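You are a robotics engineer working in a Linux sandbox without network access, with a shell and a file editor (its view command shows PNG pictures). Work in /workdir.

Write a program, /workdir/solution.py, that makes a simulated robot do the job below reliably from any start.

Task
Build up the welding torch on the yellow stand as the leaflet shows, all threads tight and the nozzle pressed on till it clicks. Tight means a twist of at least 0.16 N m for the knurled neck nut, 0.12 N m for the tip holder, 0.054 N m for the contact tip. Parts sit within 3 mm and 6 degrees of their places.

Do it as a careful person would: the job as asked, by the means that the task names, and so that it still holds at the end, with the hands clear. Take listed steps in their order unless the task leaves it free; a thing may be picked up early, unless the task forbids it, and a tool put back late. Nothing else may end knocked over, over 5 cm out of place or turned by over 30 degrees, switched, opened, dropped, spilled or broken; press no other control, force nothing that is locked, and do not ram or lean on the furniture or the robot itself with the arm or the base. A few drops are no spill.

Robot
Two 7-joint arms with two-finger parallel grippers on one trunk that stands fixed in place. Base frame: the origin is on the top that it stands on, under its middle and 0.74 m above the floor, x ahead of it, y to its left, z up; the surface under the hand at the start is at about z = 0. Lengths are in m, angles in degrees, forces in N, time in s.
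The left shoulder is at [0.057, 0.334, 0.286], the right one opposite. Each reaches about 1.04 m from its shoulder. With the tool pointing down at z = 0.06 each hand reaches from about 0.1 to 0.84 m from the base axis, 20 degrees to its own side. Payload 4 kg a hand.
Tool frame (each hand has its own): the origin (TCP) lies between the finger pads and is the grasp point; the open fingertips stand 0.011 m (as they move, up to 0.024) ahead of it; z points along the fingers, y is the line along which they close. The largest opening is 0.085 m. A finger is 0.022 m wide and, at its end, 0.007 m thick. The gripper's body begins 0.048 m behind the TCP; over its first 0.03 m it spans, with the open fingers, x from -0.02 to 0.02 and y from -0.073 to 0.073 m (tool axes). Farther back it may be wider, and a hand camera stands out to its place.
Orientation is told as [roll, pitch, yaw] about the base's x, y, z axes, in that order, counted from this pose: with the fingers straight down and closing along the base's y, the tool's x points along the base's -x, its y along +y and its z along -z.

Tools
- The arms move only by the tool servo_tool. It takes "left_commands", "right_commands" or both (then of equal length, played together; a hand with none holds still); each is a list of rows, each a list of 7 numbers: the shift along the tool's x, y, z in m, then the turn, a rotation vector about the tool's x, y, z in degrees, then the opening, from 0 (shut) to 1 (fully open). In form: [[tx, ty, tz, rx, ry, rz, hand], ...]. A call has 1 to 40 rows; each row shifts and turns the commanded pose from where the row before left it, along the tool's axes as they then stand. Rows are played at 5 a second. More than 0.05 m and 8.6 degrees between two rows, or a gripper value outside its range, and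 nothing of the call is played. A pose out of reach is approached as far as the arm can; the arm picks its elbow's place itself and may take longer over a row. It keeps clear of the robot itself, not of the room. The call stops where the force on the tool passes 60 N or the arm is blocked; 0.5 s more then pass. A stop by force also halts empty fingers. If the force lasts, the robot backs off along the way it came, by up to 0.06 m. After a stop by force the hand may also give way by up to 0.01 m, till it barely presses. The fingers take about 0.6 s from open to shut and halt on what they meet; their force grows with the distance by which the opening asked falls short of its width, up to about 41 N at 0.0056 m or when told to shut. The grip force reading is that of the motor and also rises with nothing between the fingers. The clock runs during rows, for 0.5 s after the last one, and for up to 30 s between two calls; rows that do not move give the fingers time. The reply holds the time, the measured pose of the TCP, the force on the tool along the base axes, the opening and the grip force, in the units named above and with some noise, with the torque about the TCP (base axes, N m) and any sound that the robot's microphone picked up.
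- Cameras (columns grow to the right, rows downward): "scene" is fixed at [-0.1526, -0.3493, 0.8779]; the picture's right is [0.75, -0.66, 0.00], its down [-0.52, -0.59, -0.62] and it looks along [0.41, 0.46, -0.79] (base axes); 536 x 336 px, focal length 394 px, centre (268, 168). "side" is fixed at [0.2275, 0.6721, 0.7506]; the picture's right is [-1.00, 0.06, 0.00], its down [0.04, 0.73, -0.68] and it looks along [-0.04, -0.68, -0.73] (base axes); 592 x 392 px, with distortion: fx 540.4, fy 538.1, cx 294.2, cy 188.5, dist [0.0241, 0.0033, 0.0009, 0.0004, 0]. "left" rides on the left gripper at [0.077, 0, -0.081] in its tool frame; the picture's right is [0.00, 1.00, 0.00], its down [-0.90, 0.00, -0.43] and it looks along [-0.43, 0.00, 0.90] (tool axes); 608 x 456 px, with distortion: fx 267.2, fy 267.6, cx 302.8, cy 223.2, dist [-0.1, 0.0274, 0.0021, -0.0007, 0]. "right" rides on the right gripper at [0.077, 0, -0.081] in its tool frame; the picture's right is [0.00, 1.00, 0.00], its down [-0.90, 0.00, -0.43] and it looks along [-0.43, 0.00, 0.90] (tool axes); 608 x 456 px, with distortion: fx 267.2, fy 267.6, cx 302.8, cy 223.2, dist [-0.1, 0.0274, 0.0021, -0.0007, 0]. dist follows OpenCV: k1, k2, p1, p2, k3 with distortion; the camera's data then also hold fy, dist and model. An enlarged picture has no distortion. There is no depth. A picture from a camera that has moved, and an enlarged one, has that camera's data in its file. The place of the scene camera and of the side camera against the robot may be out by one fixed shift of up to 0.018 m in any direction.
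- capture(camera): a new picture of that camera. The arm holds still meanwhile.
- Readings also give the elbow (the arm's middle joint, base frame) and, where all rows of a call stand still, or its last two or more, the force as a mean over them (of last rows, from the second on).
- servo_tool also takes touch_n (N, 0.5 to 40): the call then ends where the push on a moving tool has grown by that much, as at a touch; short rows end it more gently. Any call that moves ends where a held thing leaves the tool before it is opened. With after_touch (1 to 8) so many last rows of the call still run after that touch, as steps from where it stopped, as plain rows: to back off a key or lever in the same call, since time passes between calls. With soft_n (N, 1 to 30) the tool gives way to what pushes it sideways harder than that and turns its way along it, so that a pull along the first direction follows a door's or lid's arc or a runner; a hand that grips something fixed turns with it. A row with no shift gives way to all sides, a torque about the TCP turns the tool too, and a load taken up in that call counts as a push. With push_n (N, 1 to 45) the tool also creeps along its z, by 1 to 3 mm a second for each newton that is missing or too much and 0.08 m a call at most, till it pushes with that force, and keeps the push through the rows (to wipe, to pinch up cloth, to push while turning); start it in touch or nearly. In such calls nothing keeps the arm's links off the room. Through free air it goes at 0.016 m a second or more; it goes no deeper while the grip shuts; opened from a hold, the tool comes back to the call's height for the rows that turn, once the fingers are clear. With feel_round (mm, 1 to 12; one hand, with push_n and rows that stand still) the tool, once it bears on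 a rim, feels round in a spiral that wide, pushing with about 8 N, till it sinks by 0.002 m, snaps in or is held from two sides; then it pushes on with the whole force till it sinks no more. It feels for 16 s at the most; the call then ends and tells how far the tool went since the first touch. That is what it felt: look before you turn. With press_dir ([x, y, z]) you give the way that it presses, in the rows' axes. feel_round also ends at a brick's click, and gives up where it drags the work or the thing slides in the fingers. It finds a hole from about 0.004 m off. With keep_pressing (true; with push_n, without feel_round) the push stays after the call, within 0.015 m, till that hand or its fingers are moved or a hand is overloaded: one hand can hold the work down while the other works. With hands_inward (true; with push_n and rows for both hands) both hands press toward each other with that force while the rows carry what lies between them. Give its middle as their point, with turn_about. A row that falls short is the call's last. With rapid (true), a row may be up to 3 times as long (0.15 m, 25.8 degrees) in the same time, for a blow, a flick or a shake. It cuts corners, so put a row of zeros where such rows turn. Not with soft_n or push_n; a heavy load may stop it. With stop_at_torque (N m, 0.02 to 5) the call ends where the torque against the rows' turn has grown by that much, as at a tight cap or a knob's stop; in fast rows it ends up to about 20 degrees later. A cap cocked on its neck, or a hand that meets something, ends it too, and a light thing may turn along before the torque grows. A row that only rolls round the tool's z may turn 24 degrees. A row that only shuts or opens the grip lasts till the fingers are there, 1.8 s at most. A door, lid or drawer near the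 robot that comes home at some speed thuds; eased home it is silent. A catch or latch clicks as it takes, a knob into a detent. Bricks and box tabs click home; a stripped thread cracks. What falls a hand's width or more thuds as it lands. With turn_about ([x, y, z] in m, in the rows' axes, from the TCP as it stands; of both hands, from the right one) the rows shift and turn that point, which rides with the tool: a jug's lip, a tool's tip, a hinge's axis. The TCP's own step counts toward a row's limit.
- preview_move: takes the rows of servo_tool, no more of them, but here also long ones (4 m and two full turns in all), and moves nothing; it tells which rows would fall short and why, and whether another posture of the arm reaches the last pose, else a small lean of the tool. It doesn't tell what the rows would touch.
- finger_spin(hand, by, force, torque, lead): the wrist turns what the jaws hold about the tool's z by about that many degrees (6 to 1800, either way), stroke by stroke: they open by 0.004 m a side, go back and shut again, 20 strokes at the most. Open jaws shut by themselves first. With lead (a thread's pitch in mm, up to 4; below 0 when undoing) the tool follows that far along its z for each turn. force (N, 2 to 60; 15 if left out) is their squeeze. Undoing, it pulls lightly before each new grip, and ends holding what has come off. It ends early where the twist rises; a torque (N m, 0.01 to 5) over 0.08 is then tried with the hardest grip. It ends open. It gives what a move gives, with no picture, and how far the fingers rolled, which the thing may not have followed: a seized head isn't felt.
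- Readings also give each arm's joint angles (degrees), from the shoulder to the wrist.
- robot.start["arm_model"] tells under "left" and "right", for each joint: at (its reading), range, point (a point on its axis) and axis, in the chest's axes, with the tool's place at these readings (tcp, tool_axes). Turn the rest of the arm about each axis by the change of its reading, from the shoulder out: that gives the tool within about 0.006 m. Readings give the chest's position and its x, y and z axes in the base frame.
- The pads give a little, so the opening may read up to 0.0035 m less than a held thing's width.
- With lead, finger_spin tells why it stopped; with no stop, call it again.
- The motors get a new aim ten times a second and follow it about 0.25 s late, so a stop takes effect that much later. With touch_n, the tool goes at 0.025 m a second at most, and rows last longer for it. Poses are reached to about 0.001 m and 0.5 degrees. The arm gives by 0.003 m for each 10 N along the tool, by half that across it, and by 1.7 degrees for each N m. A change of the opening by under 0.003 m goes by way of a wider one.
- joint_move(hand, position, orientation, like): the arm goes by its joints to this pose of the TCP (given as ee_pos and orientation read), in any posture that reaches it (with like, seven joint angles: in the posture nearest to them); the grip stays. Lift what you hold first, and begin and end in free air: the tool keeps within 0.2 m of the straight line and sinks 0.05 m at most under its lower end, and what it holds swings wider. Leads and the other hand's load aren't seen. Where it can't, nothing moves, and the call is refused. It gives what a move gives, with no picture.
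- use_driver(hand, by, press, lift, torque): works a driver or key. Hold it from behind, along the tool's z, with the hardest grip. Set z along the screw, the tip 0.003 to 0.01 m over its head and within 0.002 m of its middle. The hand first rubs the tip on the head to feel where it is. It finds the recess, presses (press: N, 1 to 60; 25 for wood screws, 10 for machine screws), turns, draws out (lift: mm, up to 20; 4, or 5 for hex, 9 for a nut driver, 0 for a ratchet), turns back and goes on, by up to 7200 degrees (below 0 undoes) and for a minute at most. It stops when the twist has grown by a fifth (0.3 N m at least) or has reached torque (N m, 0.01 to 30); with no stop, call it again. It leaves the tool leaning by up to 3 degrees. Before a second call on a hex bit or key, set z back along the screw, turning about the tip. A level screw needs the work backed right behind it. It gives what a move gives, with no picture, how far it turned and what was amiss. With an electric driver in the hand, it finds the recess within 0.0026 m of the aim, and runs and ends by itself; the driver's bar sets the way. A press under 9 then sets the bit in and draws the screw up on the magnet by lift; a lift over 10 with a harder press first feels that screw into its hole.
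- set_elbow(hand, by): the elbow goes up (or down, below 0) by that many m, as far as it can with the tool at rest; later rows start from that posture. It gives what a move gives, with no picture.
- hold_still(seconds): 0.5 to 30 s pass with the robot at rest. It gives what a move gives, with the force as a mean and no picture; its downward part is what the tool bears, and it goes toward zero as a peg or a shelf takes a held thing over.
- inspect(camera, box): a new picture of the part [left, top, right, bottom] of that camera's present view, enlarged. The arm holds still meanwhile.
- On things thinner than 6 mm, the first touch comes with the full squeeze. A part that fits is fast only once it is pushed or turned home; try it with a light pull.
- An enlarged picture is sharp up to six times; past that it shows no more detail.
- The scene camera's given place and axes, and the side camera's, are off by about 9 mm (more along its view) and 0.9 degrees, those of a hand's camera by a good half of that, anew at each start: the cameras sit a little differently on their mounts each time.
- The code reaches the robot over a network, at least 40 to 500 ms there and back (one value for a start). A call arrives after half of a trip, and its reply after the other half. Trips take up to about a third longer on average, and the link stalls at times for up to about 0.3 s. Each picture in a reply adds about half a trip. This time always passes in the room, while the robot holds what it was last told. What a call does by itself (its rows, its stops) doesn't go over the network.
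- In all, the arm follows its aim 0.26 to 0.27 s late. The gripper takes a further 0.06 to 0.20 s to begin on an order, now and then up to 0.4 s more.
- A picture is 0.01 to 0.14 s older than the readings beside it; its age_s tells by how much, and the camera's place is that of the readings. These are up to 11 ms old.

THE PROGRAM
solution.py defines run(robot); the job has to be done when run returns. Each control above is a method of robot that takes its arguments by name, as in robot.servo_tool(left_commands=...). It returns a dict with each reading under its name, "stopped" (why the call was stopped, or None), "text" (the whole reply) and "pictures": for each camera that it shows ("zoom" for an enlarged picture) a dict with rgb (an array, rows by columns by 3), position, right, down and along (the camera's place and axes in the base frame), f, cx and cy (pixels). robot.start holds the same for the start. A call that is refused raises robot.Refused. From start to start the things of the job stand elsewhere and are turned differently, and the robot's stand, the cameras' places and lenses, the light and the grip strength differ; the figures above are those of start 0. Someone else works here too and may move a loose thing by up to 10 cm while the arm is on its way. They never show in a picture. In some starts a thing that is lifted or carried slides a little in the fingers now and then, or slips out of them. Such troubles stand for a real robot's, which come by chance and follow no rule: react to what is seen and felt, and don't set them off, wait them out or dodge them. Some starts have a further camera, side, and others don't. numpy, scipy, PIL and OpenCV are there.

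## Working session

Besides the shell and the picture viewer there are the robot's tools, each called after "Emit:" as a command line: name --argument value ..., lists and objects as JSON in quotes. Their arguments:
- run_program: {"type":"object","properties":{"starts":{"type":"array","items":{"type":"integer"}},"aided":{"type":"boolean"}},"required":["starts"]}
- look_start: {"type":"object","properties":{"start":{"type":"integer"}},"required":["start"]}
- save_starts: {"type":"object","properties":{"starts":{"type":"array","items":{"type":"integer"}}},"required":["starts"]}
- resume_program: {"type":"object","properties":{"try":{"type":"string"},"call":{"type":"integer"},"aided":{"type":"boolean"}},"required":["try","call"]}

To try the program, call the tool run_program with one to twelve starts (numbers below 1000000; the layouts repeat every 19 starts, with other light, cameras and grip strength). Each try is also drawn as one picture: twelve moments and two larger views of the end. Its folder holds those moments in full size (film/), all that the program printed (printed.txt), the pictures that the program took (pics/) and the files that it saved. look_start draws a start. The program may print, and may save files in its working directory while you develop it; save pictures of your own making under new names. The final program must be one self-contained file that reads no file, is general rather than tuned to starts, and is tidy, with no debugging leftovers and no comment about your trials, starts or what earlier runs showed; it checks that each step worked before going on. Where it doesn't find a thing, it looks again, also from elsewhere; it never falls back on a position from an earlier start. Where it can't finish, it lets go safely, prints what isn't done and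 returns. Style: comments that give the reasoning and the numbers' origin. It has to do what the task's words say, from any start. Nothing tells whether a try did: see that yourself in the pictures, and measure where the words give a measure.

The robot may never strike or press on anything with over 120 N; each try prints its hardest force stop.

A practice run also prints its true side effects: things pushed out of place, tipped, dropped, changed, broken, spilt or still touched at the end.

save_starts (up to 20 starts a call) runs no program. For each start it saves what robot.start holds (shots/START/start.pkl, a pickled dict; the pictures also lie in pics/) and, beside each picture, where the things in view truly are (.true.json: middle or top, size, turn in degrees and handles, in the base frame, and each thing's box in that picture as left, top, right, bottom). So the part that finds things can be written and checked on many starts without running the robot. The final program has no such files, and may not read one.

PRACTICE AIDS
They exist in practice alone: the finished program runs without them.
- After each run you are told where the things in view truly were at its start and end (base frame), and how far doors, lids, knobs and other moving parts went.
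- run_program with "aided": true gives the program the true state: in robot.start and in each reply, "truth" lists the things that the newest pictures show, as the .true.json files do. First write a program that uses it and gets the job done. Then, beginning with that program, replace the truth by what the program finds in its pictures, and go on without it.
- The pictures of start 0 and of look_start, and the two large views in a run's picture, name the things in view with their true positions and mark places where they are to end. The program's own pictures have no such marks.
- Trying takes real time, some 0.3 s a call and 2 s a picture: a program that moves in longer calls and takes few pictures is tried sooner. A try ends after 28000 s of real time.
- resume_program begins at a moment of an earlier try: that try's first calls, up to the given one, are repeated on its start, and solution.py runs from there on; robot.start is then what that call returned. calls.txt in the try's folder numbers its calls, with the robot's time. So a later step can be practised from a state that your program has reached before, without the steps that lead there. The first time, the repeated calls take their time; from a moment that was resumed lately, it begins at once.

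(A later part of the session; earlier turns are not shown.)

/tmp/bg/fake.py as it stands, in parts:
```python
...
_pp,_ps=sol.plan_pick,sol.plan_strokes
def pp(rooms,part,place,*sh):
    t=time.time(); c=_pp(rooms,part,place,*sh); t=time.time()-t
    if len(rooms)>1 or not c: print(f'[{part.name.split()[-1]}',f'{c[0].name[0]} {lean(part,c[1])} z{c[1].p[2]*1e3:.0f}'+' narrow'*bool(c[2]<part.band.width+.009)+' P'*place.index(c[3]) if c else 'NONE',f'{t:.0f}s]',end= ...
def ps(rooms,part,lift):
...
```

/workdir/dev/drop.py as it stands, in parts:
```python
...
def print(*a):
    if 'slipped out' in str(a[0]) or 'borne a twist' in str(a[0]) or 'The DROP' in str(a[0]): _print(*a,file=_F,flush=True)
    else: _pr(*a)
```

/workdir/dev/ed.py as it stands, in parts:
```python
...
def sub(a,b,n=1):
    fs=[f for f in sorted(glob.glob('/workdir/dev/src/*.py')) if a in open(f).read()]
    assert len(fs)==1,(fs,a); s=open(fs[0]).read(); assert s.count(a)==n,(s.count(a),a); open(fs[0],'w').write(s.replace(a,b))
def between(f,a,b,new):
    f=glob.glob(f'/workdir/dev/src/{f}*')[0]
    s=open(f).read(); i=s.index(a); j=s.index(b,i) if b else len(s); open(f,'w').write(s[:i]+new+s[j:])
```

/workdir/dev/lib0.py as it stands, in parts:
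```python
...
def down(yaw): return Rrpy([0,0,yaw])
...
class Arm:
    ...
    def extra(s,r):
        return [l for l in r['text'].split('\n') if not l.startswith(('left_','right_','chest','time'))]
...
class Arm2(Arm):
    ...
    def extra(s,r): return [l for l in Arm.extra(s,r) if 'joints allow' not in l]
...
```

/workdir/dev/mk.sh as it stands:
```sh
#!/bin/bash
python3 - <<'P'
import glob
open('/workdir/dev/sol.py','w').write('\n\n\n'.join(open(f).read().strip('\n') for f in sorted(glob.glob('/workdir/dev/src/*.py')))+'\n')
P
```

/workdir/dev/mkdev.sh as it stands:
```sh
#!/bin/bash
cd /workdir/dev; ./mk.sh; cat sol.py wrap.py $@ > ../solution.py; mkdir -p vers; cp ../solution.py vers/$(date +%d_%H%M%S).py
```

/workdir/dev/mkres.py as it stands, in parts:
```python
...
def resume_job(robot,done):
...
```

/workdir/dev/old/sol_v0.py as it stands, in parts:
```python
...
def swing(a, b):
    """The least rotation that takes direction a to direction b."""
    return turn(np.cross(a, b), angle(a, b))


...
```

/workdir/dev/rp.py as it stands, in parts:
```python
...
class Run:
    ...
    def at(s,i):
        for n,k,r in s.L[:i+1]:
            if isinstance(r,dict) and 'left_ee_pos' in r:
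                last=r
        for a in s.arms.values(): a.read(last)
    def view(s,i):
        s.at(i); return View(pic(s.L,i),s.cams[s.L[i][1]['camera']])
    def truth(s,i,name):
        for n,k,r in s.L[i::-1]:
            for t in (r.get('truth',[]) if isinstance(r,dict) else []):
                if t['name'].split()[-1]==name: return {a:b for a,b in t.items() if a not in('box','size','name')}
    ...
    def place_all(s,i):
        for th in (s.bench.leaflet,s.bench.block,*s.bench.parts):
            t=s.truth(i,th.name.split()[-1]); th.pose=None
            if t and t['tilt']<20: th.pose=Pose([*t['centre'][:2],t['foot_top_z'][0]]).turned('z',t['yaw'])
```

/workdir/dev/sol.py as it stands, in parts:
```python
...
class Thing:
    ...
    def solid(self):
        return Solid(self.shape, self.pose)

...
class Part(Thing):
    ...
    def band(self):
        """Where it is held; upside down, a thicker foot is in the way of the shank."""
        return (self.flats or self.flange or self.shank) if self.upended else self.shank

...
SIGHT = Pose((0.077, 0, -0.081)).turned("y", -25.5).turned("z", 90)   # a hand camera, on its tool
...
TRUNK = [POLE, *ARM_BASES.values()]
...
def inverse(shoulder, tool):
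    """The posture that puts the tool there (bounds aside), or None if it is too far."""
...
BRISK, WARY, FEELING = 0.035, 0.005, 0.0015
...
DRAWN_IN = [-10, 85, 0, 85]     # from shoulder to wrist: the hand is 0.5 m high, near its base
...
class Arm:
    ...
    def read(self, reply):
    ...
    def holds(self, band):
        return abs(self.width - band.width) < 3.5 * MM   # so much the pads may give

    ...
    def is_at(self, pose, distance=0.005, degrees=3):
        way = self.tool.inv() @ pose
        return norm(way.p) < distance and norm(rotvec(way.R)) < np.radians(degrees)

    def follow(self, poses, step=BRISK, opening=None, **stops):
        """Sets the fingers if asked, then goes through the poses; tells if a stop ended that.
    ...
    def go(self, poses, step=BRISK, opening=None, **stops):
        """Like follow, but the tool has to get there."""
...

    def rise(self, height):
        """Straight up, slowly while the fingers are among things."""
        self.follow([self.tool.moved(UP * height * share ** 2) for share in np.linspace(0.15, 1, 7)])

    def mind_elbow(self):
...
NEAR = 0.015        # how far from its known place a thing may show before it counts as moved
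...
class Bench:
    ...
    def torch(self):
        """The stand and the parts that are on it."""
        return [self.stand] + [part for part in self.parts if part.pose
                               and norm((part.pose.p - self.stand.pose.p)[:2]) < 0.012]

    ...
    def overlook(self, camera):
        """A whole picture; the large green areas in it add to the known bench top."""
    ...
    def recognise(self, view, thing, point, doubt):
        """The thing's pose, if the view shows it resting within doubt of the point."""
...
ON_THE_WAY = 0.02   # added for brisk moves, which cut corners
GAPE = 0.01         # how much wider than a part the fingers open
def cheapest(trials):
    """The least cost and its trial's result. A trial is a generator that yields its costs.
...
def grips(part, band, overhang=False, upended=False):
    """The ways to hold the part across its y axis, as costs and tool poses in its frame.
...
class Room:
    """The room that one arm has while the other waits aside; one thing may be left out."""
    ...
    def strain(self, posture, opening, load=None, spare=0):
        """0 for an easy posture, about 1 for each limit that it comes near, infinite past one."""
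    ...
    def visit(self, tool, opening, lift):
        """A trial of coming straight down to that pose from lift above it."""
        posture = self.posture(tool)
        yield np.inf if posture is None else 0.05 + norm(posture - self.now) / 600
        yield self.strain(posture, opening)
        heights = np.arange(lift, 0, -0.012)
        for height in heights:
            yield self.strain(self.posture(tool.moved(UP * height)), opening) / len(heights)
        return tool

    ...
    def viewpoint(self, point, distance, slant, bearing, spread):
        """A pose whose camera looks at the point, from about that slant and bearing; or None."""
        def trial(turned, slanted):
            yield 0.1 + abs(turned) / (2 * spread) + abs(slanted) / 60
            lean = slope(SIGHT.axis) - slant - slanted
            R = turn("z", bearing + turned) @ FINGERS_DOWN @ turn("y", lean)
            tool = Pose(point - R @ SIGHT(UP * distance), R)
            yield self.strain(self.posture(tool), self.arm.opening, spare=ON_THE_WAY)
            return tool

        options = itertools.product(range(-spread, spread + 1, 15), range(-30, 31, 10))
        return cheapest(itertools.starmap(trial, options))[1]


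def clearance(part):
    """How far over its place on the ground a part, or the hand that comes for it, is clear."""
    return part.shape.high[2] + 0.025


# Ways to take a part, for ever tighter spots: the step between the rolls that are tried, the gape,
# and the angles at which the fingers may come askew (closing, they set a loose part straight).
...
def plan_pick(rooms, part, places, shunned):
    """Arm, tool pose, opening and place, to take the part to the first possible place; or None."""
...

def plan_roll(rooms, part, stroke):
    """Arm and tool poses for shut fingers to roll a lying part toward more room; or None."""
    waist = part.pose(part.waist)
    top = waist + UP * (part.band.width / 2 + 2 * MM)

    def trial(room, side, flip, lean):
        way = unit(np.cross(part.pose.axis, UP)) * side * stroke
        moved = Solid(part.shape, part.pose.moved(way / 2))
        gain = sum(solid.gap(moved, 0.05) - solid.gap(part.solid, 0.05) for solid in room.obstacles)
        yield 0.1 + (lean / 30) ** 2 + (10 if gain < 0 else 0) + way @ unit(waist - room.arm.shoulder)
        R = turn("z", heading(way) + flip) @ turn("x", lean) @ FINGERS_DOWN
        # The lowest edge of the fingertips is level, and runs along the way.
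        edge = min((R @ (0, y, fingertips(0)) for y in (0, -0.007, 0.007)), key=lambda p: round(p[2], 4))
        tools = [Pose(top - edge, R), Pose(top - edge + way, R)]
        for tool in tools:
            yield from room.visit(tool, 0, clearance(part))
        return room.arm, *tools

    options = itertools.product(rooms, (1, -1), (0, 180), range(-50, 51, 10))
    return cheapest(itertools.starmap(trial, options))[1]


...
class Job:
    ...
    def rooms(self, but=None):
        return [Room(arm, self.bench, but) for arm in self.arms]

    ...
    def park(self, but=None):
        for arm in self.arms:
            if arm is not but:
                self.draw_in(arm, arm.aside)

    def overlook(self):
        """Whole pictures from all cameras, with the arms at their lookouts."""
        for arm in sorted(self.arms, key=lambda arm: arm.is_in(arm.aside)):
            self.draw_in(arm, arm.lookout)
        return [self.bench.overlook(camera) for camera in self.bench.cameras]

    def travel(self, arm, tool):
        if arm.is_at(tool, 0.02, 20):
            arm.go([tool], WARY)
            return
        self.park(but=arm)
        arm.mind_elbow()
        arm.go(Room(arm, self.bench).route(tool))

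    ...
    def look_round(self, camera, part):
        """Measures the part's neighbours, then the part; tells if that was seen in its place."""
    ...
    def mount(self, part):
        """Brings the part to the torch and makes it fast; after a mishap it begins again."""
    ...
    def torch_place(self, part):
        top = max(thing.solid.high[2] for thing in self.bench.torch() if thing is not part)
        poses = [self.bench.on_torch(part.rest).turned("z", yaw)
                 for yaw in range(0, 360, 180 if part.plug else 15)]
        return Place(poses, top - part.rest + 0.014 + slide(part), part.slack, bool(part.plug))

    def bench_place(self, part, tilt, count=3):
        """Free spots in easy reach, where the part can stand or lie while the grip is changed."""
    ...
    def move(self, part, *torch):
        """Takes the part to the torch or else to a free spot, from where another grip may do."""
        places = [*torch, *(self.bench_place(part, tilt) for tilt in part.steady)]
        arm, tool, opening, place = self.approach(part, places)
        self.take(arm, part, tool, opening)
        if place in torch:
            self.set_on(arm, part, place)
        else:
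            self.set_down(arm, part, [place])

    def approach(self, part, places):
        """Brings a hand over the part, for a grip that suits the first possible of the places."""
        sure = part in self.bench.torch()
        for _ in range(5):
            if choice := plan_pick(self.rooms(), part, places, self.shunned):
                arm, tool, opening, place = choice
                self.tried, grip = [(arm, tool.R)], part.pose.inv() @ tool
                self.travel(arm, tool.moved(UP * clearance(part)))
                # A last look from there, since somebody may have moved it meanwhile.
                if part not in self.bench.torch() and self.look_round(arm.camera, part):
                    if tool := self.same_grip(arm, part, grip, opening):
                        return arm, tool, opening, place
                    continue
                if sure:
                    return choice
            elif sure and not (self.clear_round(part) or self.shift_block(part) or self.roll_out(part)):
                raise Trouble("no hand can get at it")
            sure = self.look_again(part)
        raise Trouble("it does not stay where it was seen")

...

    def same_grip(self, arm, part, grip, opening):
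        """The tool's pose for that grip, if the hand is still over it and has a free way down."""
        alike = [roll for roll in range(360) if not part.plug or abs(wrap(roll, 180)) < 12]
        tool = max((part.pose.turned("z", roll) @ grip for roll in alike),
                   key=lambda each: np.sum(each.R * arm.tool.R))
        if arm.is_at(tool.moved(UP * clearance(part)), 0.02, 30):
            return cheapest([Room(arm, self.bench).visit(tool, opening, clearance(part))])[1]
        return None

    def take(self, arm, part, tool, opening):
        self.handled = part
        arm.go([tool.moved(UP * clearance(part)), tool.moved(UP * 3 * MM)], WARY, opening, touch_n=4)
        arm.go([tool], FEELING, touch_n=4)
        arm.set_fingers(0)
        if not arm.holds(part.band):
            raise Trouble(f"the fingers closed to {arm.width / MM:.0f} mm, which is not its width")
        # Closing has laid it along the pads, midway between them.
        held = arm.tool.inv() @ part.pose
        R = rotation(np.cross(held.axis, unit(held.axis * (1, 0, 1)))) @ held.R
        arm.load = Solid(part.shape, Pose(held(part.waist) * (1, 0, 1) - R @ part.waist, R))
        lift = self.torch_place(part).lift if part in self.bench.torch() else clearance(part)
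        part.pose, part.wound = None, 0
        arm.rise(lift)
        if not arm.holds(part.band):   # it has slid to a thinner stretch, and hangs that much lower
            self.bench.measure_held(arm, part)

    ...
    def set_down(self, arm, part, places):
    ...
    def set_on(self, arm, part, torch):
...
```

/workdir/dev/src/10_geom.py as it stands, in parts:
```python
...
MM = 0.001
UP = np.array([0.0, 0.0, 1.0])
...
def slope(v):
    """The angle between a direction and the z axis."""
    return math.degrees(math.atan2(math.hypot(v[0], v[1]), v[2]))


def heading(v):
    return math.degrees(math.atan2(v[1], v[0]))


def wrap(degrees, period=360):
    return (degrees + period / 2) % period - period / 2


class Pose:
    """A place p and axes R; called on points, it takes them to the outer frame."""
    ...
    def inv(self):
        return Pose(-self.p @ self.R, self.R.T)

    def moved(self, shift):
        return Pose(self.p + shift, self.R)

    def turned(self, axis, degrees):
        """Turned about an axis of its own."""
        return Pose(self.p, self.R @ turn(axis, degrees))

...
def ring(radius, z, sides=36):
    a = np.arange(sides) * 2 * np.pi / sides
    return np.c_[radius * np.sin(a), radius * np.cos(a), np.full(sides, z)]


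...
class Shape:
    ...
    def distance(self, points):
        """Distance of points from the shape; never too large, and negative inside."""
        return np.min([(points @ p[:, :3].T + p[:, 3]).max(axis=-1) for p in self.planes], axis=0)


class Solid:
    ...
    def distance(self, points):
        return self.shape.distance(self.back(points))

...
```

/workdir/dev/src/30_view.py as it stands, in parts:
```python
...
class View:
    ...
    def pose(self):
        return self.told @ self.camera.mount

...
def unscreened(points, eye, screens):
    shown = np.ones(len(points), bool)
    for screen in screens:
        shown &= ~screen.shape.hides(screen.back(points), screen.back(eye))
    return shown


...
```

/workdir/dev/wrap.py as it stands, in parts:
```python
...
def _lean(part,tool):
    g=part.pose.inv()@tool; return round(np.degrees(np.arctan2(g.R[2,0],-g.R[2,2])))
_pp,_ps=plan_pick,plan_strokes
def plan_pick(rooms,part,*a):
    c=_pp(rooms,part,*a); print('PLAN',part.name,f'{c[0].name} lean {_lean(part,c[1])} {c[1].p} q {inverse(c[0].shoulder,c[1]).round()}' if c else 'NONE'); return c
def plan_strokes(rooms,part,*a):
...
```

```bash
cd /workdir; grep -n -A60 "PLAN tip holder" runs/033_start114/log.txt | cut -c1-175 | head -70; for s in 116 119; do grep -B4 "holder: it slipped" runs/033_start$s/log.txt | cut -c1-175; done; grep -B6 -A8 "closed to 0" runs/033_start123/log.txt | cut -c1-175
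```

```text
68:PLAN tip holder left lean 0 [ 0.2061 -0.1457  0.0406] q [-73.  44.  95.   0.  41.   4.]
69- #184 t467 reco tip le OK s0.61 sh1.00 c0.61 alt0.52 [ 0.1912 -0.0745  0.0256] tilt0.0 err [ 0.2  1.5 -0.4] T0 1.0s
70- #185 t467 reco holder le OK s0.69 sh1.00 c0.83 alt0.39 [ 0.2069 -0.1446  0.014 ] tilt0.0 err [-0.1  0.4  0. ] T0 0.4s
71-   #189 t479 servo l [0.2073, -0.1447, 0.0941] F [-0.4, 0.7, -0.6] T [0.01, 0.01, 0.03] w 0.0 row 8: the held thing left the tool
72-The tip holder: it slipped out of the fingers.
73- #193 t484 meas holder le+sc NO s0.17 sh0.96 c0.17 alt0.00 [ 0.1901 -0.0406  0.1998] tilt2.0 err [ 11.1  94.4 191.8] T97 1.3s
74- #196 t492 meas holder le+sc NO s0.17 sh1.00 c0.15 alt0.00 [ 0.1908 -0.0399  0.2023] tilt0.7 err [ 11.8  95.1 194.3] T97 1.0s
75- #198 t492 meas holder le+sc NO s0.17 sh1.00 c0.15 alt0.00 [ 0.1908 -0.0399  0.2023] tilt0.9 err [ 11.8  95.1 194.3] T97 1.0s
76- #200 t492 meas insulator le+sc OK s0.63 sh0.97 c0.77 alt0.00 [ 0.1899 -0.0399  0.1783] tilt0.1 err [-0.1  0.1 -0.7] T0 0.9s
77- #209 t507 reco block ri OK s0.80 sh1.00 c0.90 alt0.00 [ 0.2681 -0.2912  0.012 ] tilt0.0 err [-0.9 -0.2  0. ] T0 0.3s
78- #210 t507 reco holder ri OK s0.76 sh1.00 c0.82 alt0.41 [ 0.1779 -0.1352  0.0076] tilt97.0 err [-1.1 -0.2 -0.4] T97 0.7s
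79- #213 t520 reco tip le OK s0.70 sh1.00 c0.49 alt0.25 [ 0.1915 -0.0752  0.0256] tilt0.0 err [ 0.5  0.8 -0.4] T0 1.2s
80- #214 t520 reco holder le OK s0.58 sh1.00 c0.91 alt0.41 [ 0.1784 -0.1352  0.0076] tilt97.0 err [-0.6 -0.2 -0.4] T97 0.4s
81:PLAN tip holder left lean -90 [ 0.1655 -0.1395  0.0272] q [ -82.   45.   98.   11.   39. -109.]
82- #216 t530 reco tip le OK s0.66 sh1.00 c0.45 alt0.35 [ 0.1914 -0.0752  0.0256] tilt0.0 err [ 0.4  0.8 -0.4] T0 1.2s
83- #217 t530 reco holder le OK s0.76 sh1.00 c0.89 alt0.42 [ 0.1784 -0.1354  0.0076] tilt97.0 err [-0.6 -0.4 -0.4] T97 0.4s
84-   #223 t551 servo l [0.1675, -0.021, 0.2556] F [-0.2, 0.0, 0.1] T [-0.02, 0.01, -0.01] w 0.0 heard: thud, thud row 20: the held thing left the tool
85-The tip holder: it slipped out of the fingers.
86- #227 t555 meas holder le+sc NO s0.28 sh1.00 c0.12 alt0.00 [ 0.1896 -0.0382  0.2014] tilt6.7 err [125.6 -44.2 187.4] T180 1.1s
87- #230 t560 meas holder le+sc NO s0.17 sh1.00 c0.15 alt0.00 [ 0.1905 -0.0398  0.2025] tilt1.1 err [126.5 -45.8 188.5] T180 0.9s
88- #232 t560 meas holder le+sc NO s0.16 sh1.00 c0.16 alt0.00 [ 0.1908 -0.0373  0.2026] tilt11.7 err [126.8 -43.3 188.6] T180 1.0s
89- #234 t560 meas insulator le+sc OK s0.63 sh0.97 c0.77 alt0.00 [ 0.1898 -0.04    0.1786] tilt0.2 err [-0.2  0.  -0.4] T0 0.9s
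90- #243 t576 reco block ri OK s0.81 sh1.00 c0.90 alt0.00 [ 0.2689 -0.2913  0.012 ] tilt0.0 err [-0.1 -0.3  0. ] T0 0.3s
91- #244 t576 reco holder si OK s0.87 sh1.00 c0.74 alt0.55 [0.0634 0.0067 0.014 ] tilt180.0 err [-0.6  0.7  0. ] T180 0.7s
92- #247 t589 reco holder le NO s0.18 sh0.41 c0.00 alt0.00 [0.071  0.0189 0.014 ] tilt0.0 err [ 7.  12.9  0. ] T180 0.3s
93- #249 t589 reco holder le NO s0.11 sh1.00 c0.00 alt0.00 [0.0834 0.0107 0.014 ] tilt0.0 err [19.4  4.7  0. ] T180 0.6s
94- #250 t589 reco holder le NO s0.22 sh0.21 c0.06 alt0.02 [ 0.264  -0.0471  0.0076] tilt97.0 err [200.  -53.1  -6.4] T180 0.7s
95- #255 t615 reco holder ri NO s0.23 sh0.44 c0.00 alt0.00 [0.0722 0.0193 0.014 ] tilt0.0 err [ 8.2 13.3  0. ] T180 0.2s
96- #257 t615 reco holder ri NO s0.51 sh0.43 c0.00 alt0.00 [ 0.0643 -0.0233  0.0076] tilt97.0 err [  0.3 -29.3  -6.4] T180 0.5s
97- #260 t622 reco holder ri OK s0.72 sh1.00 c0.63 alt0.43 [0.0643 0.0058 0.014 ] tilt180.0 err [ 0.3 -0.2  0. ] T180 0.5s
98- #262 t628 reco holder ri NO s0.21 sh0.35 c0.00 alt0.00 [0.0702 0.0189 0.014 ] tilt0.0 err [ 6.2 12.9  0. ] T180 0.2s
99- #264 t628 reco holder ri NO s0.12 sh1.00 c0.00 alt0.00 [ 0.0834 -0.0175  0.014 ] tilt0.0 err [ 19.4 -23.5   0. ] T180 0.6s
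100- #269 t651 reco holder le NO s0.20 sh0.38 c0.00 alt0.00 [0.0698 0.0188 0.014 ] tilt0.0 err [ 5.8 12.8  0. ] T180 0.2s
101- #271 t651 reco holder le NO s0.09 sh1.00 c0.00 alt0.00 [0.0827 0.0131 0.014 ] tilt0.0 err [18.7  7.1  0. ] T180 0.5s
102- #272 t651 reco holder le NO s0.19 sh0.30 c0.02 alt0.00 [ 0.2701 -0.0509  0.0076] tilt97.0 err [206.1 -56.9  -6.4] T180 0.5s
103- #275 t660 reco holder le OK s0.72 sh1.00 c0.67 alt0.40 [0.0644 0.006  0.014 ] tilt180.0 err [0.4 0.  0. ] T180 0.5s
104- #277 t667 reco holder le NO s0.11 sh0.43 c0.00 alt0.00 [0.0711 0.0192 0.014 ] tilt0.0 err [ 7.1 13.2  0. ] T180 0.2s
105- #279 t667 reco holder le NO s0.11 sh1.00 c0.00 alt0.00 [ 0.0825 -0.0147  0.014 ] tilt0.0 err [ 18.5 -20.7   0. ] T180 0.4s
106- #280 t667 reco holder le NO s0.18 sh0.32 c0.02 alt0.02 [ 0.2674 -0.0525  0.0076] tilt97.0 err [203.4 -58.5  -6.4] T180 0.5s
107- #285 t691 reco holder ri NO s0.19 sh0.42 c0.00 alt0.00 [0.0709 0.0193 0.014 ] tilt0.0 err [ 6.9 13.3  0. ] T180 0.2s
108- #287 t691 reco holder ri NO s0.12 sh1.00 c0.00 alt0.00 [ 0.0833 -0.0225  0.014 ] tilt0.0 err [ 19.3 -28.5   0. ] T180 0.5s
109- #290 t698 reco holder ri OK s0.78 sh1.00 c0.81 alt0.46 [0.0643 0.0065 0.014 ] tilt180.0 err [0.3 0.5 0. ] T180 0.5s
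110- #292 t706 reco holder ri NO s0.23 sh0.37 c0.00 alt0.00 [0.07   0.0201 0.014 ] tilt0.0 err [ 6.  14.1  0. ] T180 0.2s
111- #294 t706 reco holder ri NO s0.12 sh1.00 c0.00 alt0.00 [ 0.0833 -0.0178  0.014 ] tilt0.0 err [ 19.3 -23.8   0. ] T180 0.5s
112- #299 t729 reco holder le NO s0.18 sh0.36 c0.00 alt0.00 [0.0703 0.0198 0.014 ] tilt0.0 err [ 6.3 13.8  0. ] T180 0.3s
113- #301 t729 reco holder le NO s0.11 sh1.00 c0.00 alt0.00 [ 0.0834 -0.0137  0.014 ] tilt0.0 err [ 19.4 -19.7   0. ] T180 0.5s
114- #302 t729 reco holder le NO s0.20 sh0.36 c0.01 alt0.00 [ 0.2683 -0.0532  0.0076] tilt97.0 err [204.3 -59.2  -6.4] T180 0.6s
115- #305 t736 reco holder le NO s0.09 sh0.07 c0.00 alt0.00 [ 0.332  -0.0367  0.014 ] tilt0.0 err [268.  -42.7   0. ] T180 0.6s
116- #306 t736 reco holder le NO s0.50 sh0.29 c0.85 alt0.41 [ 0.193  -0.0744  0.0236] tilt180.0 err [129.  -80.4   9.6] T180 5.6s
117- #307 t736 reco holder le NO s0.19 sh1.00 c0.00 alt0.00 [ 0.2648 -0.2316  0.038 ] tilt0.0 err [ 200.8 -237.6   24. ] T180 4.6s
118- #310 t754 reco holder le OK s0.78 sh1.00 c0.76 alt0.48 [0.065  0.0061 0.014 ] tilt180.0 err [1.  0.1 0. ] T180 0.7s
119- #312 t762 reco holder le NO s0.16 sh0.43 c0.00 alt0.00 [0.0702 0.0192 0.014 ] tilt0.0 err [ 6.2 13.2  0. ] T180 0.3s
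120- #314 t762 reco holder le NO s0.14 sh1.00 c0.00 alt0.00 [ 0.0824 -0.0132  0.014 ] tilt0.0 err [ 18.4 -19.2   0. ] T180 0.6s
121- #315 t762 reco holder le NO s0.20 sh0.44 c0.02 alt0.00 [ 0.2665 -0.0508  0.0076] tilt97.0 err [202.5 -56.8  -6.4] T180 0.6s
122- #320 t787 reco holder ri NO s0.24 sh0.42 c0.00 alt0.00 [0.0714 0.0197 0.014 ] tilt0.0 err [ 7.4 13.7  0. ] T180 0.3s
123- #322 t787 reco holder ri NO s0.11 sh1.00 c0.00 alt0.00 [ 0.0814 -0.023   0.014 ] tilt180.0 err [ 17.4 -29.    0. ] T180 0.6s
124- #325 t795 reco holder ri NO s0.41 sh1.00 c0.61 alt0.41 [0.2197 0.0185 0.0236] tilt0.0 err [155.7  12.5   9.6] T180 6.1s
125- #328 t806 reco holder ri NO s0.04 sh0.72 c0.00 alt0.00 [ 0.6497 -0.1028  0.014 ] tilt0.0 err [ 585.7 -108.8    0. ] T180 0.6s
126- #329 t806 reco holder ri NO s0.47 sh0.63 c0.73 alt0.48 [ 0.1772 -0.0789  0.0236] tilt180.0 err [113.2 -84.9   9.6] T180 4.9s
127- #330 t806 reco holder ri NO s0.22 sh0.75 c0.00 alt0.00 [ 0.287  -0.3305  0.014 ] tilt0.0 err [ 223.  -336.5    0. ] T180 3.4s
128- #335 t833 reco holder le NO s0.11 sh0.68 c0.00 alt0.00 [0.3111 0.3458 0.014 ] tilt0.0 err [247.1 339.8   0. ] T180 0.5s
129- #336 t833 reco holder le NO s0.39 sh1.00 c0.84 alt0.40 [0.2319 0.003  0.0172] tilt97.0 err [167.9  -3.    3.2] T180 4.3s
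130- #337 t833 reco holder le NO s0.32 sh0.84 c0.00 alt0.00 [ 0.2852 -0.3358  0.014 ] tilt0.0 err [ 221.2 -341.8    0. ] T180 4.4s
131- #340 t847 reco holder le NO s0.27 sh0.39 c0.14 alt0.23 [0.4423 0.023  0.0076] tilt97.0 err [378.3  17.   -6.4] T180 0.6s
132- #341 t847 reco holder le NO s0.51 sh0.15 c0.00 alt0.00 [ 0.222  -0.3425  0.014 ] tilt0.0 err [ 158.  -348.5    0. ] T180 4.4s
133- #346 t867 reco holder ri NO s0.20 sh0.93 c0.00 alt0.00 [0.656  0.0909 0.014 ] tilt0.0 err [592.   84.9   0. ] T180 0.6s
134- #347 t867 reco holder ri NO s0.22 sh1.00 c0.00 alt0.00 [ 0.629  -0.0293  0.014 ] tilt0.0 err [565.  -35.3   0. ] T180 0.6s
135- #348 t867 reco holder ri NO s0.17 sh1.00 c0.00 alt0.00 [ 0.2744 -0.3196  0.038 ] tilt0.0 err [ 210.4 -325.6   24. ] T180 4.5s
136- #355 t894 reco holder le NO s0.13 sh1.00 c0.00 alt0.00 [0.1688 0.508  0.014 ] tilt0.0 err [104.8 502.    0. ] T180 0.6s
137- #356 t894 reco holder le NO s0.46 sh0.49 c0.86 alt0.39 [ 0.2331 -0.0683  0.0172] tilt97.0 err [169.1 -74.3   3.2] T180 5.2s
The insulator is on.
PLAN tip holder left lean 0 [0.6112 0.0464 0.0406] q [-27.  57.  65.   0.  58. -65.]
 #164 t381 reco holder le OK s0.70 sh1.00 c0.84 alt0.36 [0.6116 0.0461 0.014 ] tilt0.0 err [-0.4  0.1  0. ] T0 0.3s
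   #169 t394 servo l [0.4382, -0.109, 0.2993] F [0.1, 0.0, -3.0] T [0.01, 0.04, 0.02] w 0.0001 heard: thud row 16: the held thing left the tool
The tip holder: it slipped out of the fingers.
PLAN tip holder right lean 0 [ 0.673  -0.1835  0.0386] q [13. 58. 62.  0. 60. -1.]
 #221 t495 reco tip ri OK s0.64 sh1.00 c0.65 alt0.21 [ 0.7371 -0.1907  0.016 ] tilt0.0 err [1.1 0.3 0. ] T0 0.2s
 #222 t495 reco holder ri OK s0.67 sh1.00 c0.94 alt0.35 [ 0.6725 -0.1857  0.014 ] tilt0.0 err [0.5 0.3 0. ] T0 0.3s
   #227 t507 servo r [0.5419, -0.1224, 0.2152] F [-1.4, 0.8, 2.9] T [-0.13, -0.07, -0.03] w 0.0001 heard: thud row 10: the held thing left the tool
The tip holder: it slipped out of the fingers.
 #150 t370 held insulator ri+sc OK s0.59 sh0.86 c0.64 alt0.00 [ 0.5414 -0.1079  0.2291] tilt0.1 err [-0.6  0.1  0.1] T0 1.2s
   #154 t379 servo r [0.5407, -0.1108, 0.2163] F [0.3, 0.2, 0.8] T [0.01, 0.01, 0.01] w 0.0207 row 11: TOUCH
 #159 t385 meas insulator ri+sc OK s0.64 sh0.97 c0.75 alt0.00 [ 0.5393 -0.1098  0.179 ] tilt2.6 err [-0.7  0.2 -0. ] T0 0.9s
The insulator is on.
PLAN tip holder right lean 0 [ 0.6056 -0.1919  0.0386] q [ 14.  51.  80.   0.  49. -62.]
 #161 t391 reco holder ri OK s0.67 sh1.00 c0.89 alt0.37 [ 0.6054 -0.1913  0.014 ] tilt0.0 err [0.4 0.7 0. ] T0 0.3s
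The tip holder: the fingers closed to 0 mm, which is not its width.
 #168 t402 meas insulator ri+le OK s0.51 sh0.97 c0.75 alt0.00 [ 0.5396 -0.1083  0.1805] tilt1.4 err [-0.4  1.7  1.5] T0 1.1s
PLAN tip holder right lean 0 [ 0.6054 -0.1913  0.0406] q [14. 50. 80.  0. 49. 13.]
 #170 t408 reco holder ri NO s0.04 sh1.00 c0.00 alt0.00 [ 0.5976 -0.1903  0.014 ] tilt0.0 err [-80.4 -66.3   0. ] T0 0.3s
 #172 t411 reco holder ri NO s0.02 sh1.00 c0.00 alt0.00 [ 0.6128 -0.1807  0.014 ] tilt0.0 err [-65.2 -56.7   0. ] T0 0.3s
 #174 t411 reco holder ri OK s0.61 sh1.00 c0.81 alt0.36 [ 0.6793 -0.1237  0.014 ] tilt0.0 err [1.3 0.3 0. ] T0 0.5s
PLAN tip holder right lean 0 [ 0.6793 -0.1237  0.0386] q [18. 62. 54.  0. 64.  7.]
 #176 t416 reco holder ri OK s0.67 sh1.00 c0.91 alt0.33 [ 0.679 -0.124  0.014] tilt0.0 err [1. 0. 0.] T0 0.3s
 #183 t429 held holder ri+si OK s0.66 sh0.83 c0.62 alt0.00 [ 0.5404 -0.1105  0.2407] tilt0.1 err [ 0.4  0.5 -0.3] T0 1.1s
```

View /workdir/runs/033_start114/film.png

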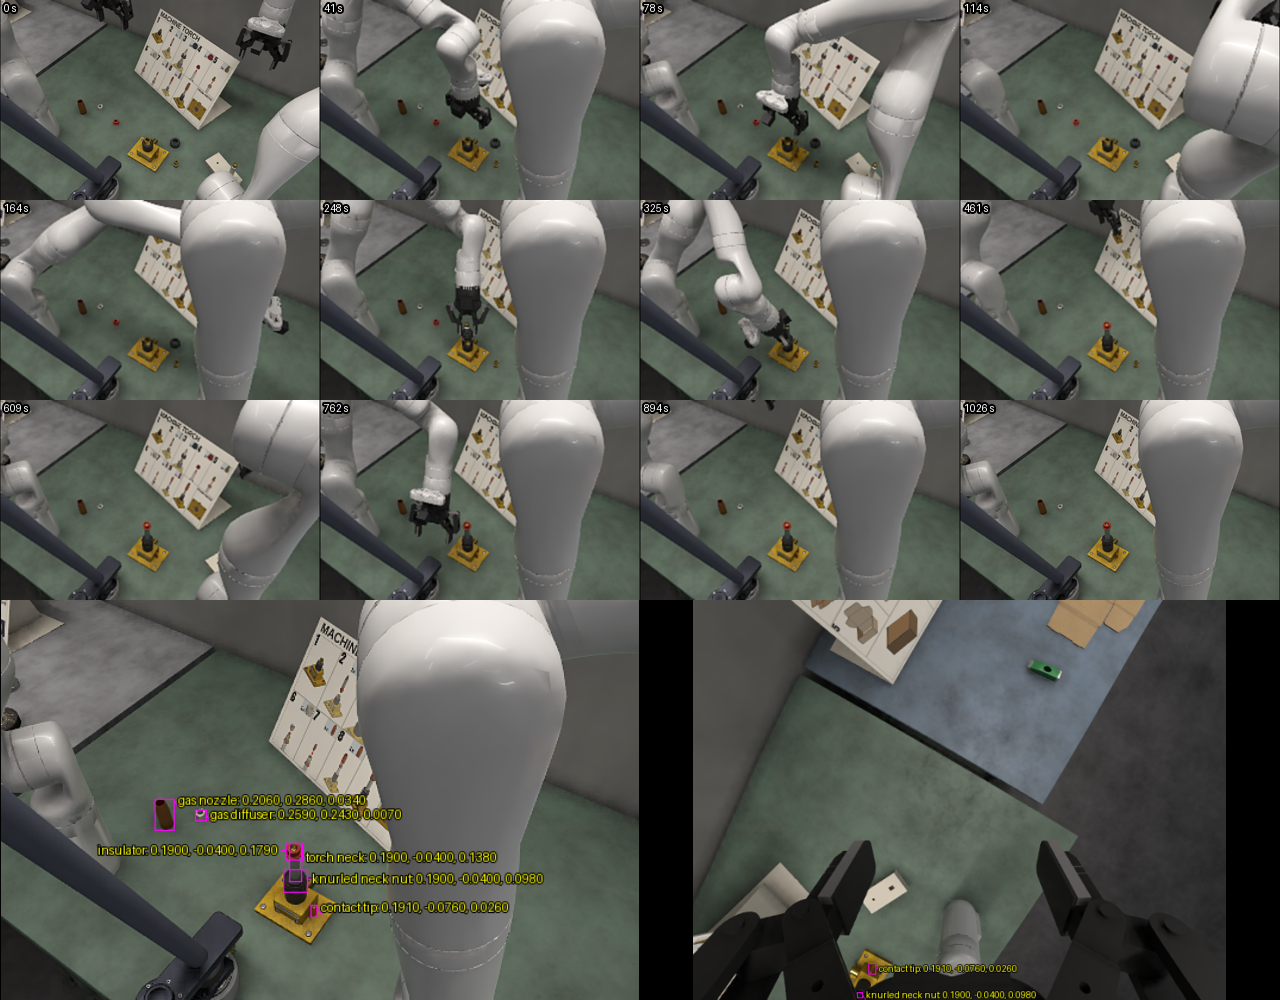

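```bash
cd /workdir/dev; export OMP_NUM_THREADS=1 OPENBLAS_NUM_THREADS=1; cat > v35.py <<'E'
from rp import *
import time
R=Run('033_start114'); i=260; R.at(i); R.place_all(i); B=R.bench; part=R.parts['holder']; t=R.truth(i,'holder'); print(t)
for j in range(3,45):
    if R.L[j][0]=='capture':
        v=R.view(j); v.camera.capture=lambda v=v:v; B.overlook(v.camera)
for a in R.arms.values(): a.aside=np.r_[-60*a.side,DRAWN_IN,0]
v=R.view(260); v.screens=[]; part.pose=None
part.pose=B.recognise(v,part,np.array([0.064,0.006,0.014]),NEAR); print(part.pose.p,part.pose.axis)
ims=[R.view(k).rgb for k in (244,247,259,260)]
cv2.imwrite('m.png',np.hstack([cv2.resize(m,(400,300)) for m in ims])[...,::-1])
J=Job.__new__(Job); J.arms=list(R.arms.values()); J.bench=B; J.undone=list(B.parts)[3:]
places=[J.torch_place(part)]+[J.bench_place(part,t) for t in part.steady]
t=time.time(); c=plan_pick(J.rooms(),part,places,[]); print(time.time()-t, c and (c[0].name,c[1].p,c[1].axis,c[2],places.index(c[3])))
E
python3 v35.py
```

```text
{'centre': [0.064, 0.006, 0.014], 'yaw': -24.0, 'tilt': 180, 'foot_top_z': [0.0, 0.028]}
[0.0643 0.0058 0.028 ] [ 0.  0. -1.]
52.87608480453491 None
```

View /workdir/dev/m.png

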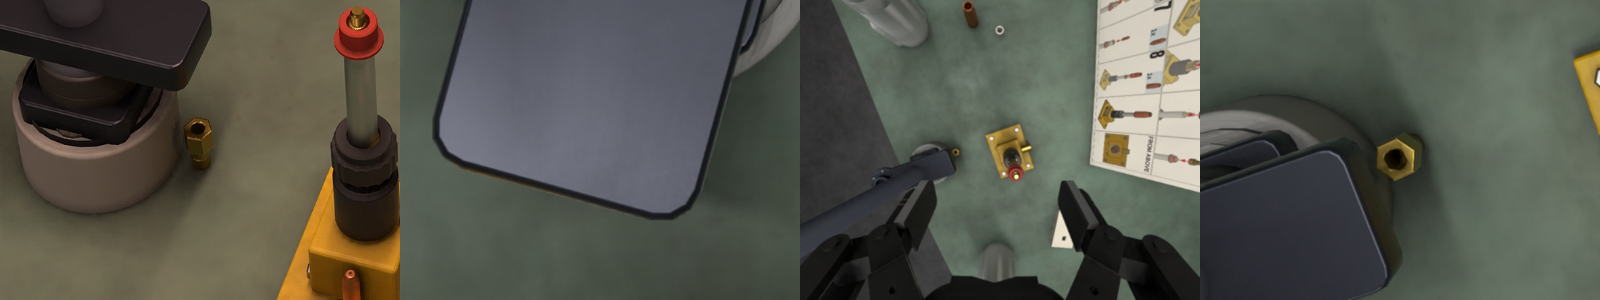

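```bash
cd /workdir/dev; export OMP_NUM_THREADS=1 OPENBLAS_NUM_THREADS=1; cat > v36.py <<'E'
from rp import *
def visit(self, tool, opening, lift):
    posture = self.posture(tool)
    yield np.inf if posture is None else 0.05 + norm(posture - self.now) / 600
    yield self.strain(posture, opening)
    heights = np.arange(lift, 0, -0.012)
    way=-tool.axis if tool.p[0]<0.13 and tool.p[2]<0.08 else UP
    for height in heights:
        yield self.strain(self.posture(tool.moved(way * height)), opening) / len(heights)
    return tool
Room.visit=visit
exec(open('v35.py').read())
E
python3 v36.py
```

```text
{'centre': [0.064, 0.006, 0.014], 'yaw': -24.0, 'tilt': 180, 'foot_top_z': [0.0, 0.028]}
[0.0643 0.0058 0.028 ] [ 0.  0. -1.]
3.509012222290039 ('right', array([0.0811, 0.0179, 0.0348]), array([-0.5217, -0.3756, -0.766 ]), 0.027000000000000003, 2)
```

```bash
cd /workdir/dev; export OMP_NUM_THREADS=1 OPENBLAS_NUM_THREADS=1; python3 - <<'E'
from ed import *
sub('''    def rise(self, height):
        """Straight up, slowly while the fingers are among things."""
        self.follow([self.tool.moved(UP * height * share ** 2) for share in np.linspace(0.15, 1, 7)])
''','''    def rise(self, height, way=UP):
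        """In a straight line, slowly while the fingers are among things."""
        self.follow([self.tool.moved(way * height * share ** 2) for share in np.linspace(0.15, 1, 7)])
''')
sub('''    def visit(self, tool, opening, lift):
        """A trial of coming straight down to that pose from lift above it."""
''','''    def visit(self, tool, opening, lift, way=UP):
        """A trial of coming to that pose in a straight line, from lift away."""
''')
sub("yield self.strain(self.posture(tool.moved(UP * height)), opening) / len(heights)","yield self.strain(self.posture(tool.moved(way * height)), opening) / len(heights)")
sub('''            yield self.strain(self.posture(tool), self.arm.opening, spare=ON_THE_WAY)
            return tool

''','''            yield self.strain(self.posture(tool), self.arm.opening, spare=ON_THE_WAY)
            yield 3 - 3 * unscreened(point + ring(0.01, 0, 8), tool(SIGHT.p), screens).mean()
            return tool

        screens = [solid for solid in self.obstacles if solid.distance(point) > 0]
''')
between('70','# Ways to take a part','def plan_roll','''class Manner(NamedTuple):
    """A way to come for a part."""

    step: float             # between the rolls that are tried
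    gape: float
    skews: tuple = (0,)     # of the fingers against the part; closing, they set it straight
    endwise: bool = False   # whether the hand comes along its own axis, to get under something


MANNERS = [Manner(15, GAPE), Manner(5, GAPE / 2), Manner(7.5, GAPE / 2, endwise=True),
           Manner(7.5, GAPE / 2, skews=(-12, 12, -24, 24, -36, 36))]   # for ever tighter spots


class Pick(NamedTuple):
    """Where a hand takes a part, and the way by which it comes and leaves."""

    arm: Arm
    tool: Pose
    opening: float
    way: np.ndarray


def plan_pick(rooms, part, places, shunned):
    """The pick that takes the part to the first possible of the places, and that place; or None."""
    part.upended = slope(part.pose.axis) > 135
    ways = grips(part, part.band, bool(part.band.width + MM > 2 * part.shape.high[0]), part.upended)
    level = heading(part.pose.R[2].round(3))   # so rolled, the fingers close level
    waist = Pose(part.waist)

    @cache
    def putting(room, place, grip, roll):
        return cheapest(room.visit(pose.turned("z", roll) @ grip, part.band.width + GAPE, place.lift)
                        for pose in place.poses)[0]

    @cache
    def frame(roll, skew):
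        return part.pose.turned("z", roll) @ waist.turned("x", skew) @ waist.inv()

    def reaching(room, tool, opening, endwise):
        # A grip within 30 degrees of one that went wrong costs extra.
        yield 0.01 + 3 * sum(np.sum(tool.R * R) > 2.73 for arm, R in shunned if arm is room.arm)
        way = -tool.axis if endwise else UP
        yield from room.visit(tool, opening, clearance(part), way)
        return Pick(room.arm, tool, opening, way)

    @cache
    def taking(room, grip, rolls, manner, skew):
        opening = part.band.width + manner.gape + 0.016 * math.radians(abs(skew))
        return cheapest(reaching(room, frame(roll, skew) @ grip, opening, manner.endwise)
                        for roll in rolls if frame(roll, skew).R[2] @ grip.axis < 0.01)

    def trial(room, place, cost, grip, rolls, manner, skew):
        yield cost + abs(skew) / 3
        cost, pick = taking(room, grip, rolls, manner, skew)
        yield cost
        yield putting(room, place, grip, rolls[0] if place.keyed else 0)
        return pick, place

    for manner, place in itertools.product(manners(part), places):
        rolls = tuple(level + np.arange(0, 360, manner.step))
        options = itertools.product(rooms, ways, zip(rolls) if place.keyed else [rolls], manner.skews)
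        trials = (trial(room, place, *grip, some, manner, skew) for room, grip, some, skew in options)
        if choice := cheapest(trials)[1]:
            return choice
    return None


''')
sub('''def plan_pick(rooms''','''def manners(part):
    """What sits in a slot or on the torch can only go straight up; the neck is too long to swing."""
    seated = not part.pose.is_lying and (part.plug or part.pose.p[2] > 0.08)
    return [manner for manner in MANNERS
            if not (manner.endwise and seated or any(manner.skews) and part.plug)]


def plan_pick(rooms''')
sub('''        arm, tool, opening, place = self.approach(part, places)
        self.take(arm, part, tool, opening)
        if place in torch:
            self.set_on(arm, part, place)
        else:
            self.set_down(arm, part, [place])
''','''        pick, place = self.approach(part, places)
        self.take(part, *pick)
        if place in torch:
            self.set_on(pick.arm, part, place)
        else:
            self.set_down(pick.arm, part, [place])
''')
sub('''                arm, tool, opening, place = choice
                self.tried, grip = [(arm, tool.R)], part.pose.inv() @ tool
                self.travel(arm, tool.moved(UP * clearance(part)))
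                # A last look from there, since somebody may have moved it meanwhile.
                if part not in self.bench.torch() and self.look_round(arm.camera, part):
                    if tool := self.same_grip(arm, part, grip, opening):
                        return arm, tool, opening, place
                    continue
''','''                pick, place = choice
                self.tried, grip = [(pick.arm, pick.tool.R)], part.pose.inv() @ pick.tool
                self.travel(pick.arm, pick.tool.moved(pick.way * clearance(part)))
                # A last look from there, since somebody may have moved it meanwhile.
                if part not in self.bench.torch() and self.look_round(pick.arm.camera, part):
                    if tool := self.same_grip(part, grip, pick):
                        return pick._replace(tool=tool), place
                    continue
''')
between('80','    def same_grip','        arm.go([tool], FEELING, touch_n=4)','''    def same_grip(self, part, grip, pick):
        """The tool's pose for that grip, if the hand is still over it and has a free way down."""
        arm, _, opening, way = pick
        alike = [roll for roll in range(360) if not part.plug or abs(wrap(roll, 180)) < 12]
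        tool = max((part.pose.turned("z", roll) @ grip for roll in alike),
                   key=lambda each: np.sum(each.R * arm.tool.R))
        if arm.is_at(tool.moved(way * clearance(part)), 0.02, 30):
            return cheapest([Room(arm, self.bench).visit(tool, opening, clearance(part), way)])[1]
        return None

    def take(self, part, arm, tool, opening, way):
        self.handled = part
        arm.go([tool.moved(way * clearance(part)), tool.moved(way * 3 * MM)], WARY, opening, touch_n=4)
''')
sub('''        arm.rise(lift)
        if not arm.holds(part.band):''','''        arm.rise(lift, way)
        if not arm.holds(part.band):''')
import re
for f in ('fake.py','wrap.py'):
    s=open(f).read()
    s=s.replace("t=time.time(); c=_pp(rooms,part,place,*sh); t=time.time()-t","t=time.time(); C=_pp(rooms,part,place,*sh); t=time.time()-t; c=C and (*C[0][:3],C[1])")
    s=s.replace("+' P'*place.index(c[3]) if c else 'NONE',f'{t:.0f}s]',end=' '); return c","+' END'*bool(C[0].way[2]<1)+' P'*place.index(c[3]) if c else 'NONE',f'{t:.0f}s]',end=' '); return C")
    s=s.replace("""c=_pp(rooms,part,*a); print('PLAN',part.name,f'{c[0].name} lean {_lean(part,c[1])} {c[1].p} q {inverse(c[0].shoulder,c[1]).round()}' if c else 'NONE'); return c""","""C=_pp(rooms,part,*a); c=C and C[0]; print('PLAN',part.name,f'{c[0].name} lean {_lean(part,c[1])} {c[1].p} q {inverse(c[0].shoulder,c[1]).round()} open {c.opening:.3f} way {c.way[2]:.2f} place {a[0].index(C[1])}' if c else 'NONE'); return C""")
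    open(f,'w').write(s)
s=open('v35.py').read().replace("c and (c[0].name,c[1].p,c[1].axis,c[2],places.index(c[3])))","c and (c[0].arm.name,c[0].tool.p,c[0].way,c[0].opening,places.index(c[1])))\nfor r in J.rooms(): t=r.viewpoint(part.middle,0.28,10,heading(r.arm.shoulder-part.middle),180); print(t and (t(SIGHT.p),unscreened(part.middle+ring(0.01,0,8),t(SIGHT.p),TRUNK)))")
open('v35.py','w').write(s)
E
./mk.sh; python3 v35.py; cat mkres.py res.py; sed -n 232,250p ../runs/033_start114/calls.txt | tr '\n' ';'
```

```text
{'centre': [0.064, 0.006, 0.014], 'yaw': -24.0, 'tilt': 180, 'foot_top_z': [0.0, 0.028]}
[0.0643 0.0058 0.028 ] [ 0.  0. -1.]
18.501815795898438 ('right', array([0.0794, 0.0139, 0.0348]), array([0.5662, 0.3043, 0.766 ]), 0.022000000000000002, 2)
(array([0.16  , 0.007 , 0.2771]), array([ True,  True,  True,  True,  True,  True,  True,  True]))
(array([0.1571, 0.0294, 0.2771]), array([ True,  True,  True,  True,  True,  True,  True,  True]))
"""python mkres.py RUN CALL > res.py : text of a dev helper that rebuilds the Job at that moment"""
import sys
from rp import *
R=Run(sys.argv[1]); i=int(sys.argv[2]); R.place_all(i); B=R.bench
P=lambda p:(p.p.round(6).tolist(),p.R.round(8).tolist())
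print(f'''
def resume_job(robot,done):
    robot.start=dict(robot.start); robot.start["pictures"]={{n:robot.capture(camera=n)["pictures"][n] for n in {list(R.cams)}}}
    J=Job(robot); B=J.bench
    for c in B.cameras: c.mount=Pose(*{ {n:P(c.mount) for n,c in R.cams.items()} }[c.name]); c.calibrated=True
    D={ {t.name:P(t.pose) for t in (B.stand,B.leaflet,B.block,*B.parts) if t.pose} }
    for t in (B.stand,B.leaflet,B.block,*B.parts): t.pose=Pose(*D[t.name]) if t.name in D else None
    B.outline=np.float32(B.stand.pose([[-.64,-.3,0],[.64,-.3,0],[.64,.55,0],[-.64,.55,0]])[:,:2])
    for arm in J.arms:
        outward = np.r_[-60 * arm.side, DRAWN_IN, 0]
        if Room(arm, B).is_free(arm.lookout, outward, ON_THE_WAY): arm.aside = outward
    del J.undone[:done]
    return J
''')

def resume_job(robot,done):
    robot.start=dict(robot.start); robot.start["pictures"]={n:robot.capture(camera=n)["pictures"][n] for n in ['left', 'right', 'scene', 'side']}
    J=Job(robot); B=J.bench
    for c in B.cameras: c.mount=Pose(*{'left': ([0.0009, 0.0023, 0.0116], [[0.99999705, 0.00087227, 0.00226908], [-0.00087306, 0.99999956, 0.00034808], [-0.00226877, -0.00035006, 0.99999737]]), 'right': ([-0.0004, 0.0008, -0.0004], [[0.99998938, -0.00367368, 0.0027813], [0.00365663, 0.99997463, 0.00611371], [-0.00280369, -0.00610348, 0.99997744]]), 'scene': ([0.0059, 0.0175, 0.0175], [[0.99956428, 0.02949834, 0.00104651], [-0.02948384, 0.99949461, -0.01188425], [-0.00139654, 0.01184822, 0.99992883]]), 'side': ([-0.0064, 0.0331, -0.014], [[0.99997507, 0.00542785, 0.004517], [-0.005393, 0.99995588, -0.00769159], [-0.00455855, 0.00766703, 0.99996022]])}[c.name]); c.calibrated=True
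    D={'stand': ([0.4401, -0.1099, 0.0], [[0.99999848, -0.00174533, 0.0], [0.00174533, 0.99999848, 0.0], [0.0, 0.0, 1.0]]), 'leaflet': ([0.496, 0.222, 0.0], [[0.9998477, 0.01745241, 0.0], [-0.01745241, 0.9998477, 0.0], [0.0, 0.0, 1.0]]), 'nylon block': ([0.674, -0.022, 0.0], [[0.98480775, -0.17364818, 0.0], [0.17364818, 0.98480775, 0.0], [0.0, 0.0, 1.0]]), 'torch neck': ([0.44, -0.11, 0.083], [[0.99939083, 0.0348995, 0.0], [-0.0348995, 0.99939083, 0.0], [0.0, 0.0, 1.0]]), 'knurled neck nut': ([0.44, -0.11, 0.088], [[-0.92718385, -0.37460659, 0.0], [0.37460659, -0.92718385, 0.0], [0.0, 0.0, 1.0]]), 'insulator': ([0.44, -0.11, 0.172], [[0.25881905, 0.96592583, 0.0], [-0.96592583, 0.25881905, 0.0], [0.0, 0.0, 1.0]]), 'tip holder': ([0.44, -0.11, 0.186], [[-0.77714596, 0.62932039, 0.0], [-0.62932039, -0.77714596, 0.0], [0.0, 0.0, 1.0]]), 'gas diffuser': ([0.44, -0.11, 0.198], [[0.46947156, -0.88294759, 0.0], [0.88294759, 0.46947156, 0.0], [0.0, 0.0, 1.0]]), 'contact tip': ([0.736, -0.191, 0.0], [[-0.32556815, 0.94551858, 0.0], [-0.94551858, -0.32556815, 0.0], [0.0, 0.0, 1.0]]), 'gas nozzle': ([0.432, -0.014, 0.0], [[0.42261826, 0.90630779, 0.0], [-0.90630779, 0.42261826, 0.0], [0.0, 0.0, 1.0]])}
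    for t in (B.stand,B.leaflet,B.block,*B.parts): t.pose=Pose(*D[t.name]) if t.name in D else None
    B.outline=np.float32(B.stand.pose([[-.64,-.3,0],[.64,-.3,0],[.64,.55,0],[-.64,.55,0]])[:,:2])
    for arm in J.arms:
        outward = np.r_[-60 * arm.side, DRAWN_IN, 0]
        if Room(arm, B).is_free(arm.lookout, outward, ON_THE_WAY): arm.aside = outward
    del J.undone[:done]
    return J

232 562.8 s inspect;233 564.0 s inspect;234 564.4 s inspect;235 567.8 s servo_tool;236 570.1 s joint_move;237 571.9 s servo_tool;238 575.8 s joint_move;239 576.0 s capture;240 576.5 s capture;241 576.9 s capture;242 577.3 s capture;243 577.7 s inspect;244 578.5 s inspect;245 583.2 s joint_move;246 589.3 s servo_tool;247 589.6 s inspect;248 590.3 s capture;249 590.6 s inspect;250 591.6 s inspect;
```

```bash
cd /workdir/dev; export OMP_NUM_THREADS=1 OPENBLAS_NUM_THREADS=1; python3 mkres.py 033_start114 238 > res.py; cat >> res.py <<'E'
def _run(robot):
    J=resume_job(robot,3); p=J.undone[0]; p.pose=None
    J.mount(p); print("The holder is done"); J.park()
E
./mkdev.sh res.py; grep -o "D={.*" res.py | grep -o "'[a-z ]*': (\[[^]]*\]"
```

```text
'stand': ([0.19, -0.0402, 0.0]
'leaflet': ([0.537, 0.029, 0.0]
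'nylon block': ([0.269, -0.291, 0.0]
'torch neck': ([0.19, -0.04, 0.083]
'knurled neck nut': ([0.19, -0.04, 0.088]
'insulator': ([0.19, -0.04, 0.172]
'gas diffuser': ([0.259, 0.243, 0.0]
'contact tip': ([0.191, -0.076, 0.01]
'gas nozzle': ([0.206, 0.286, 0.0]
```

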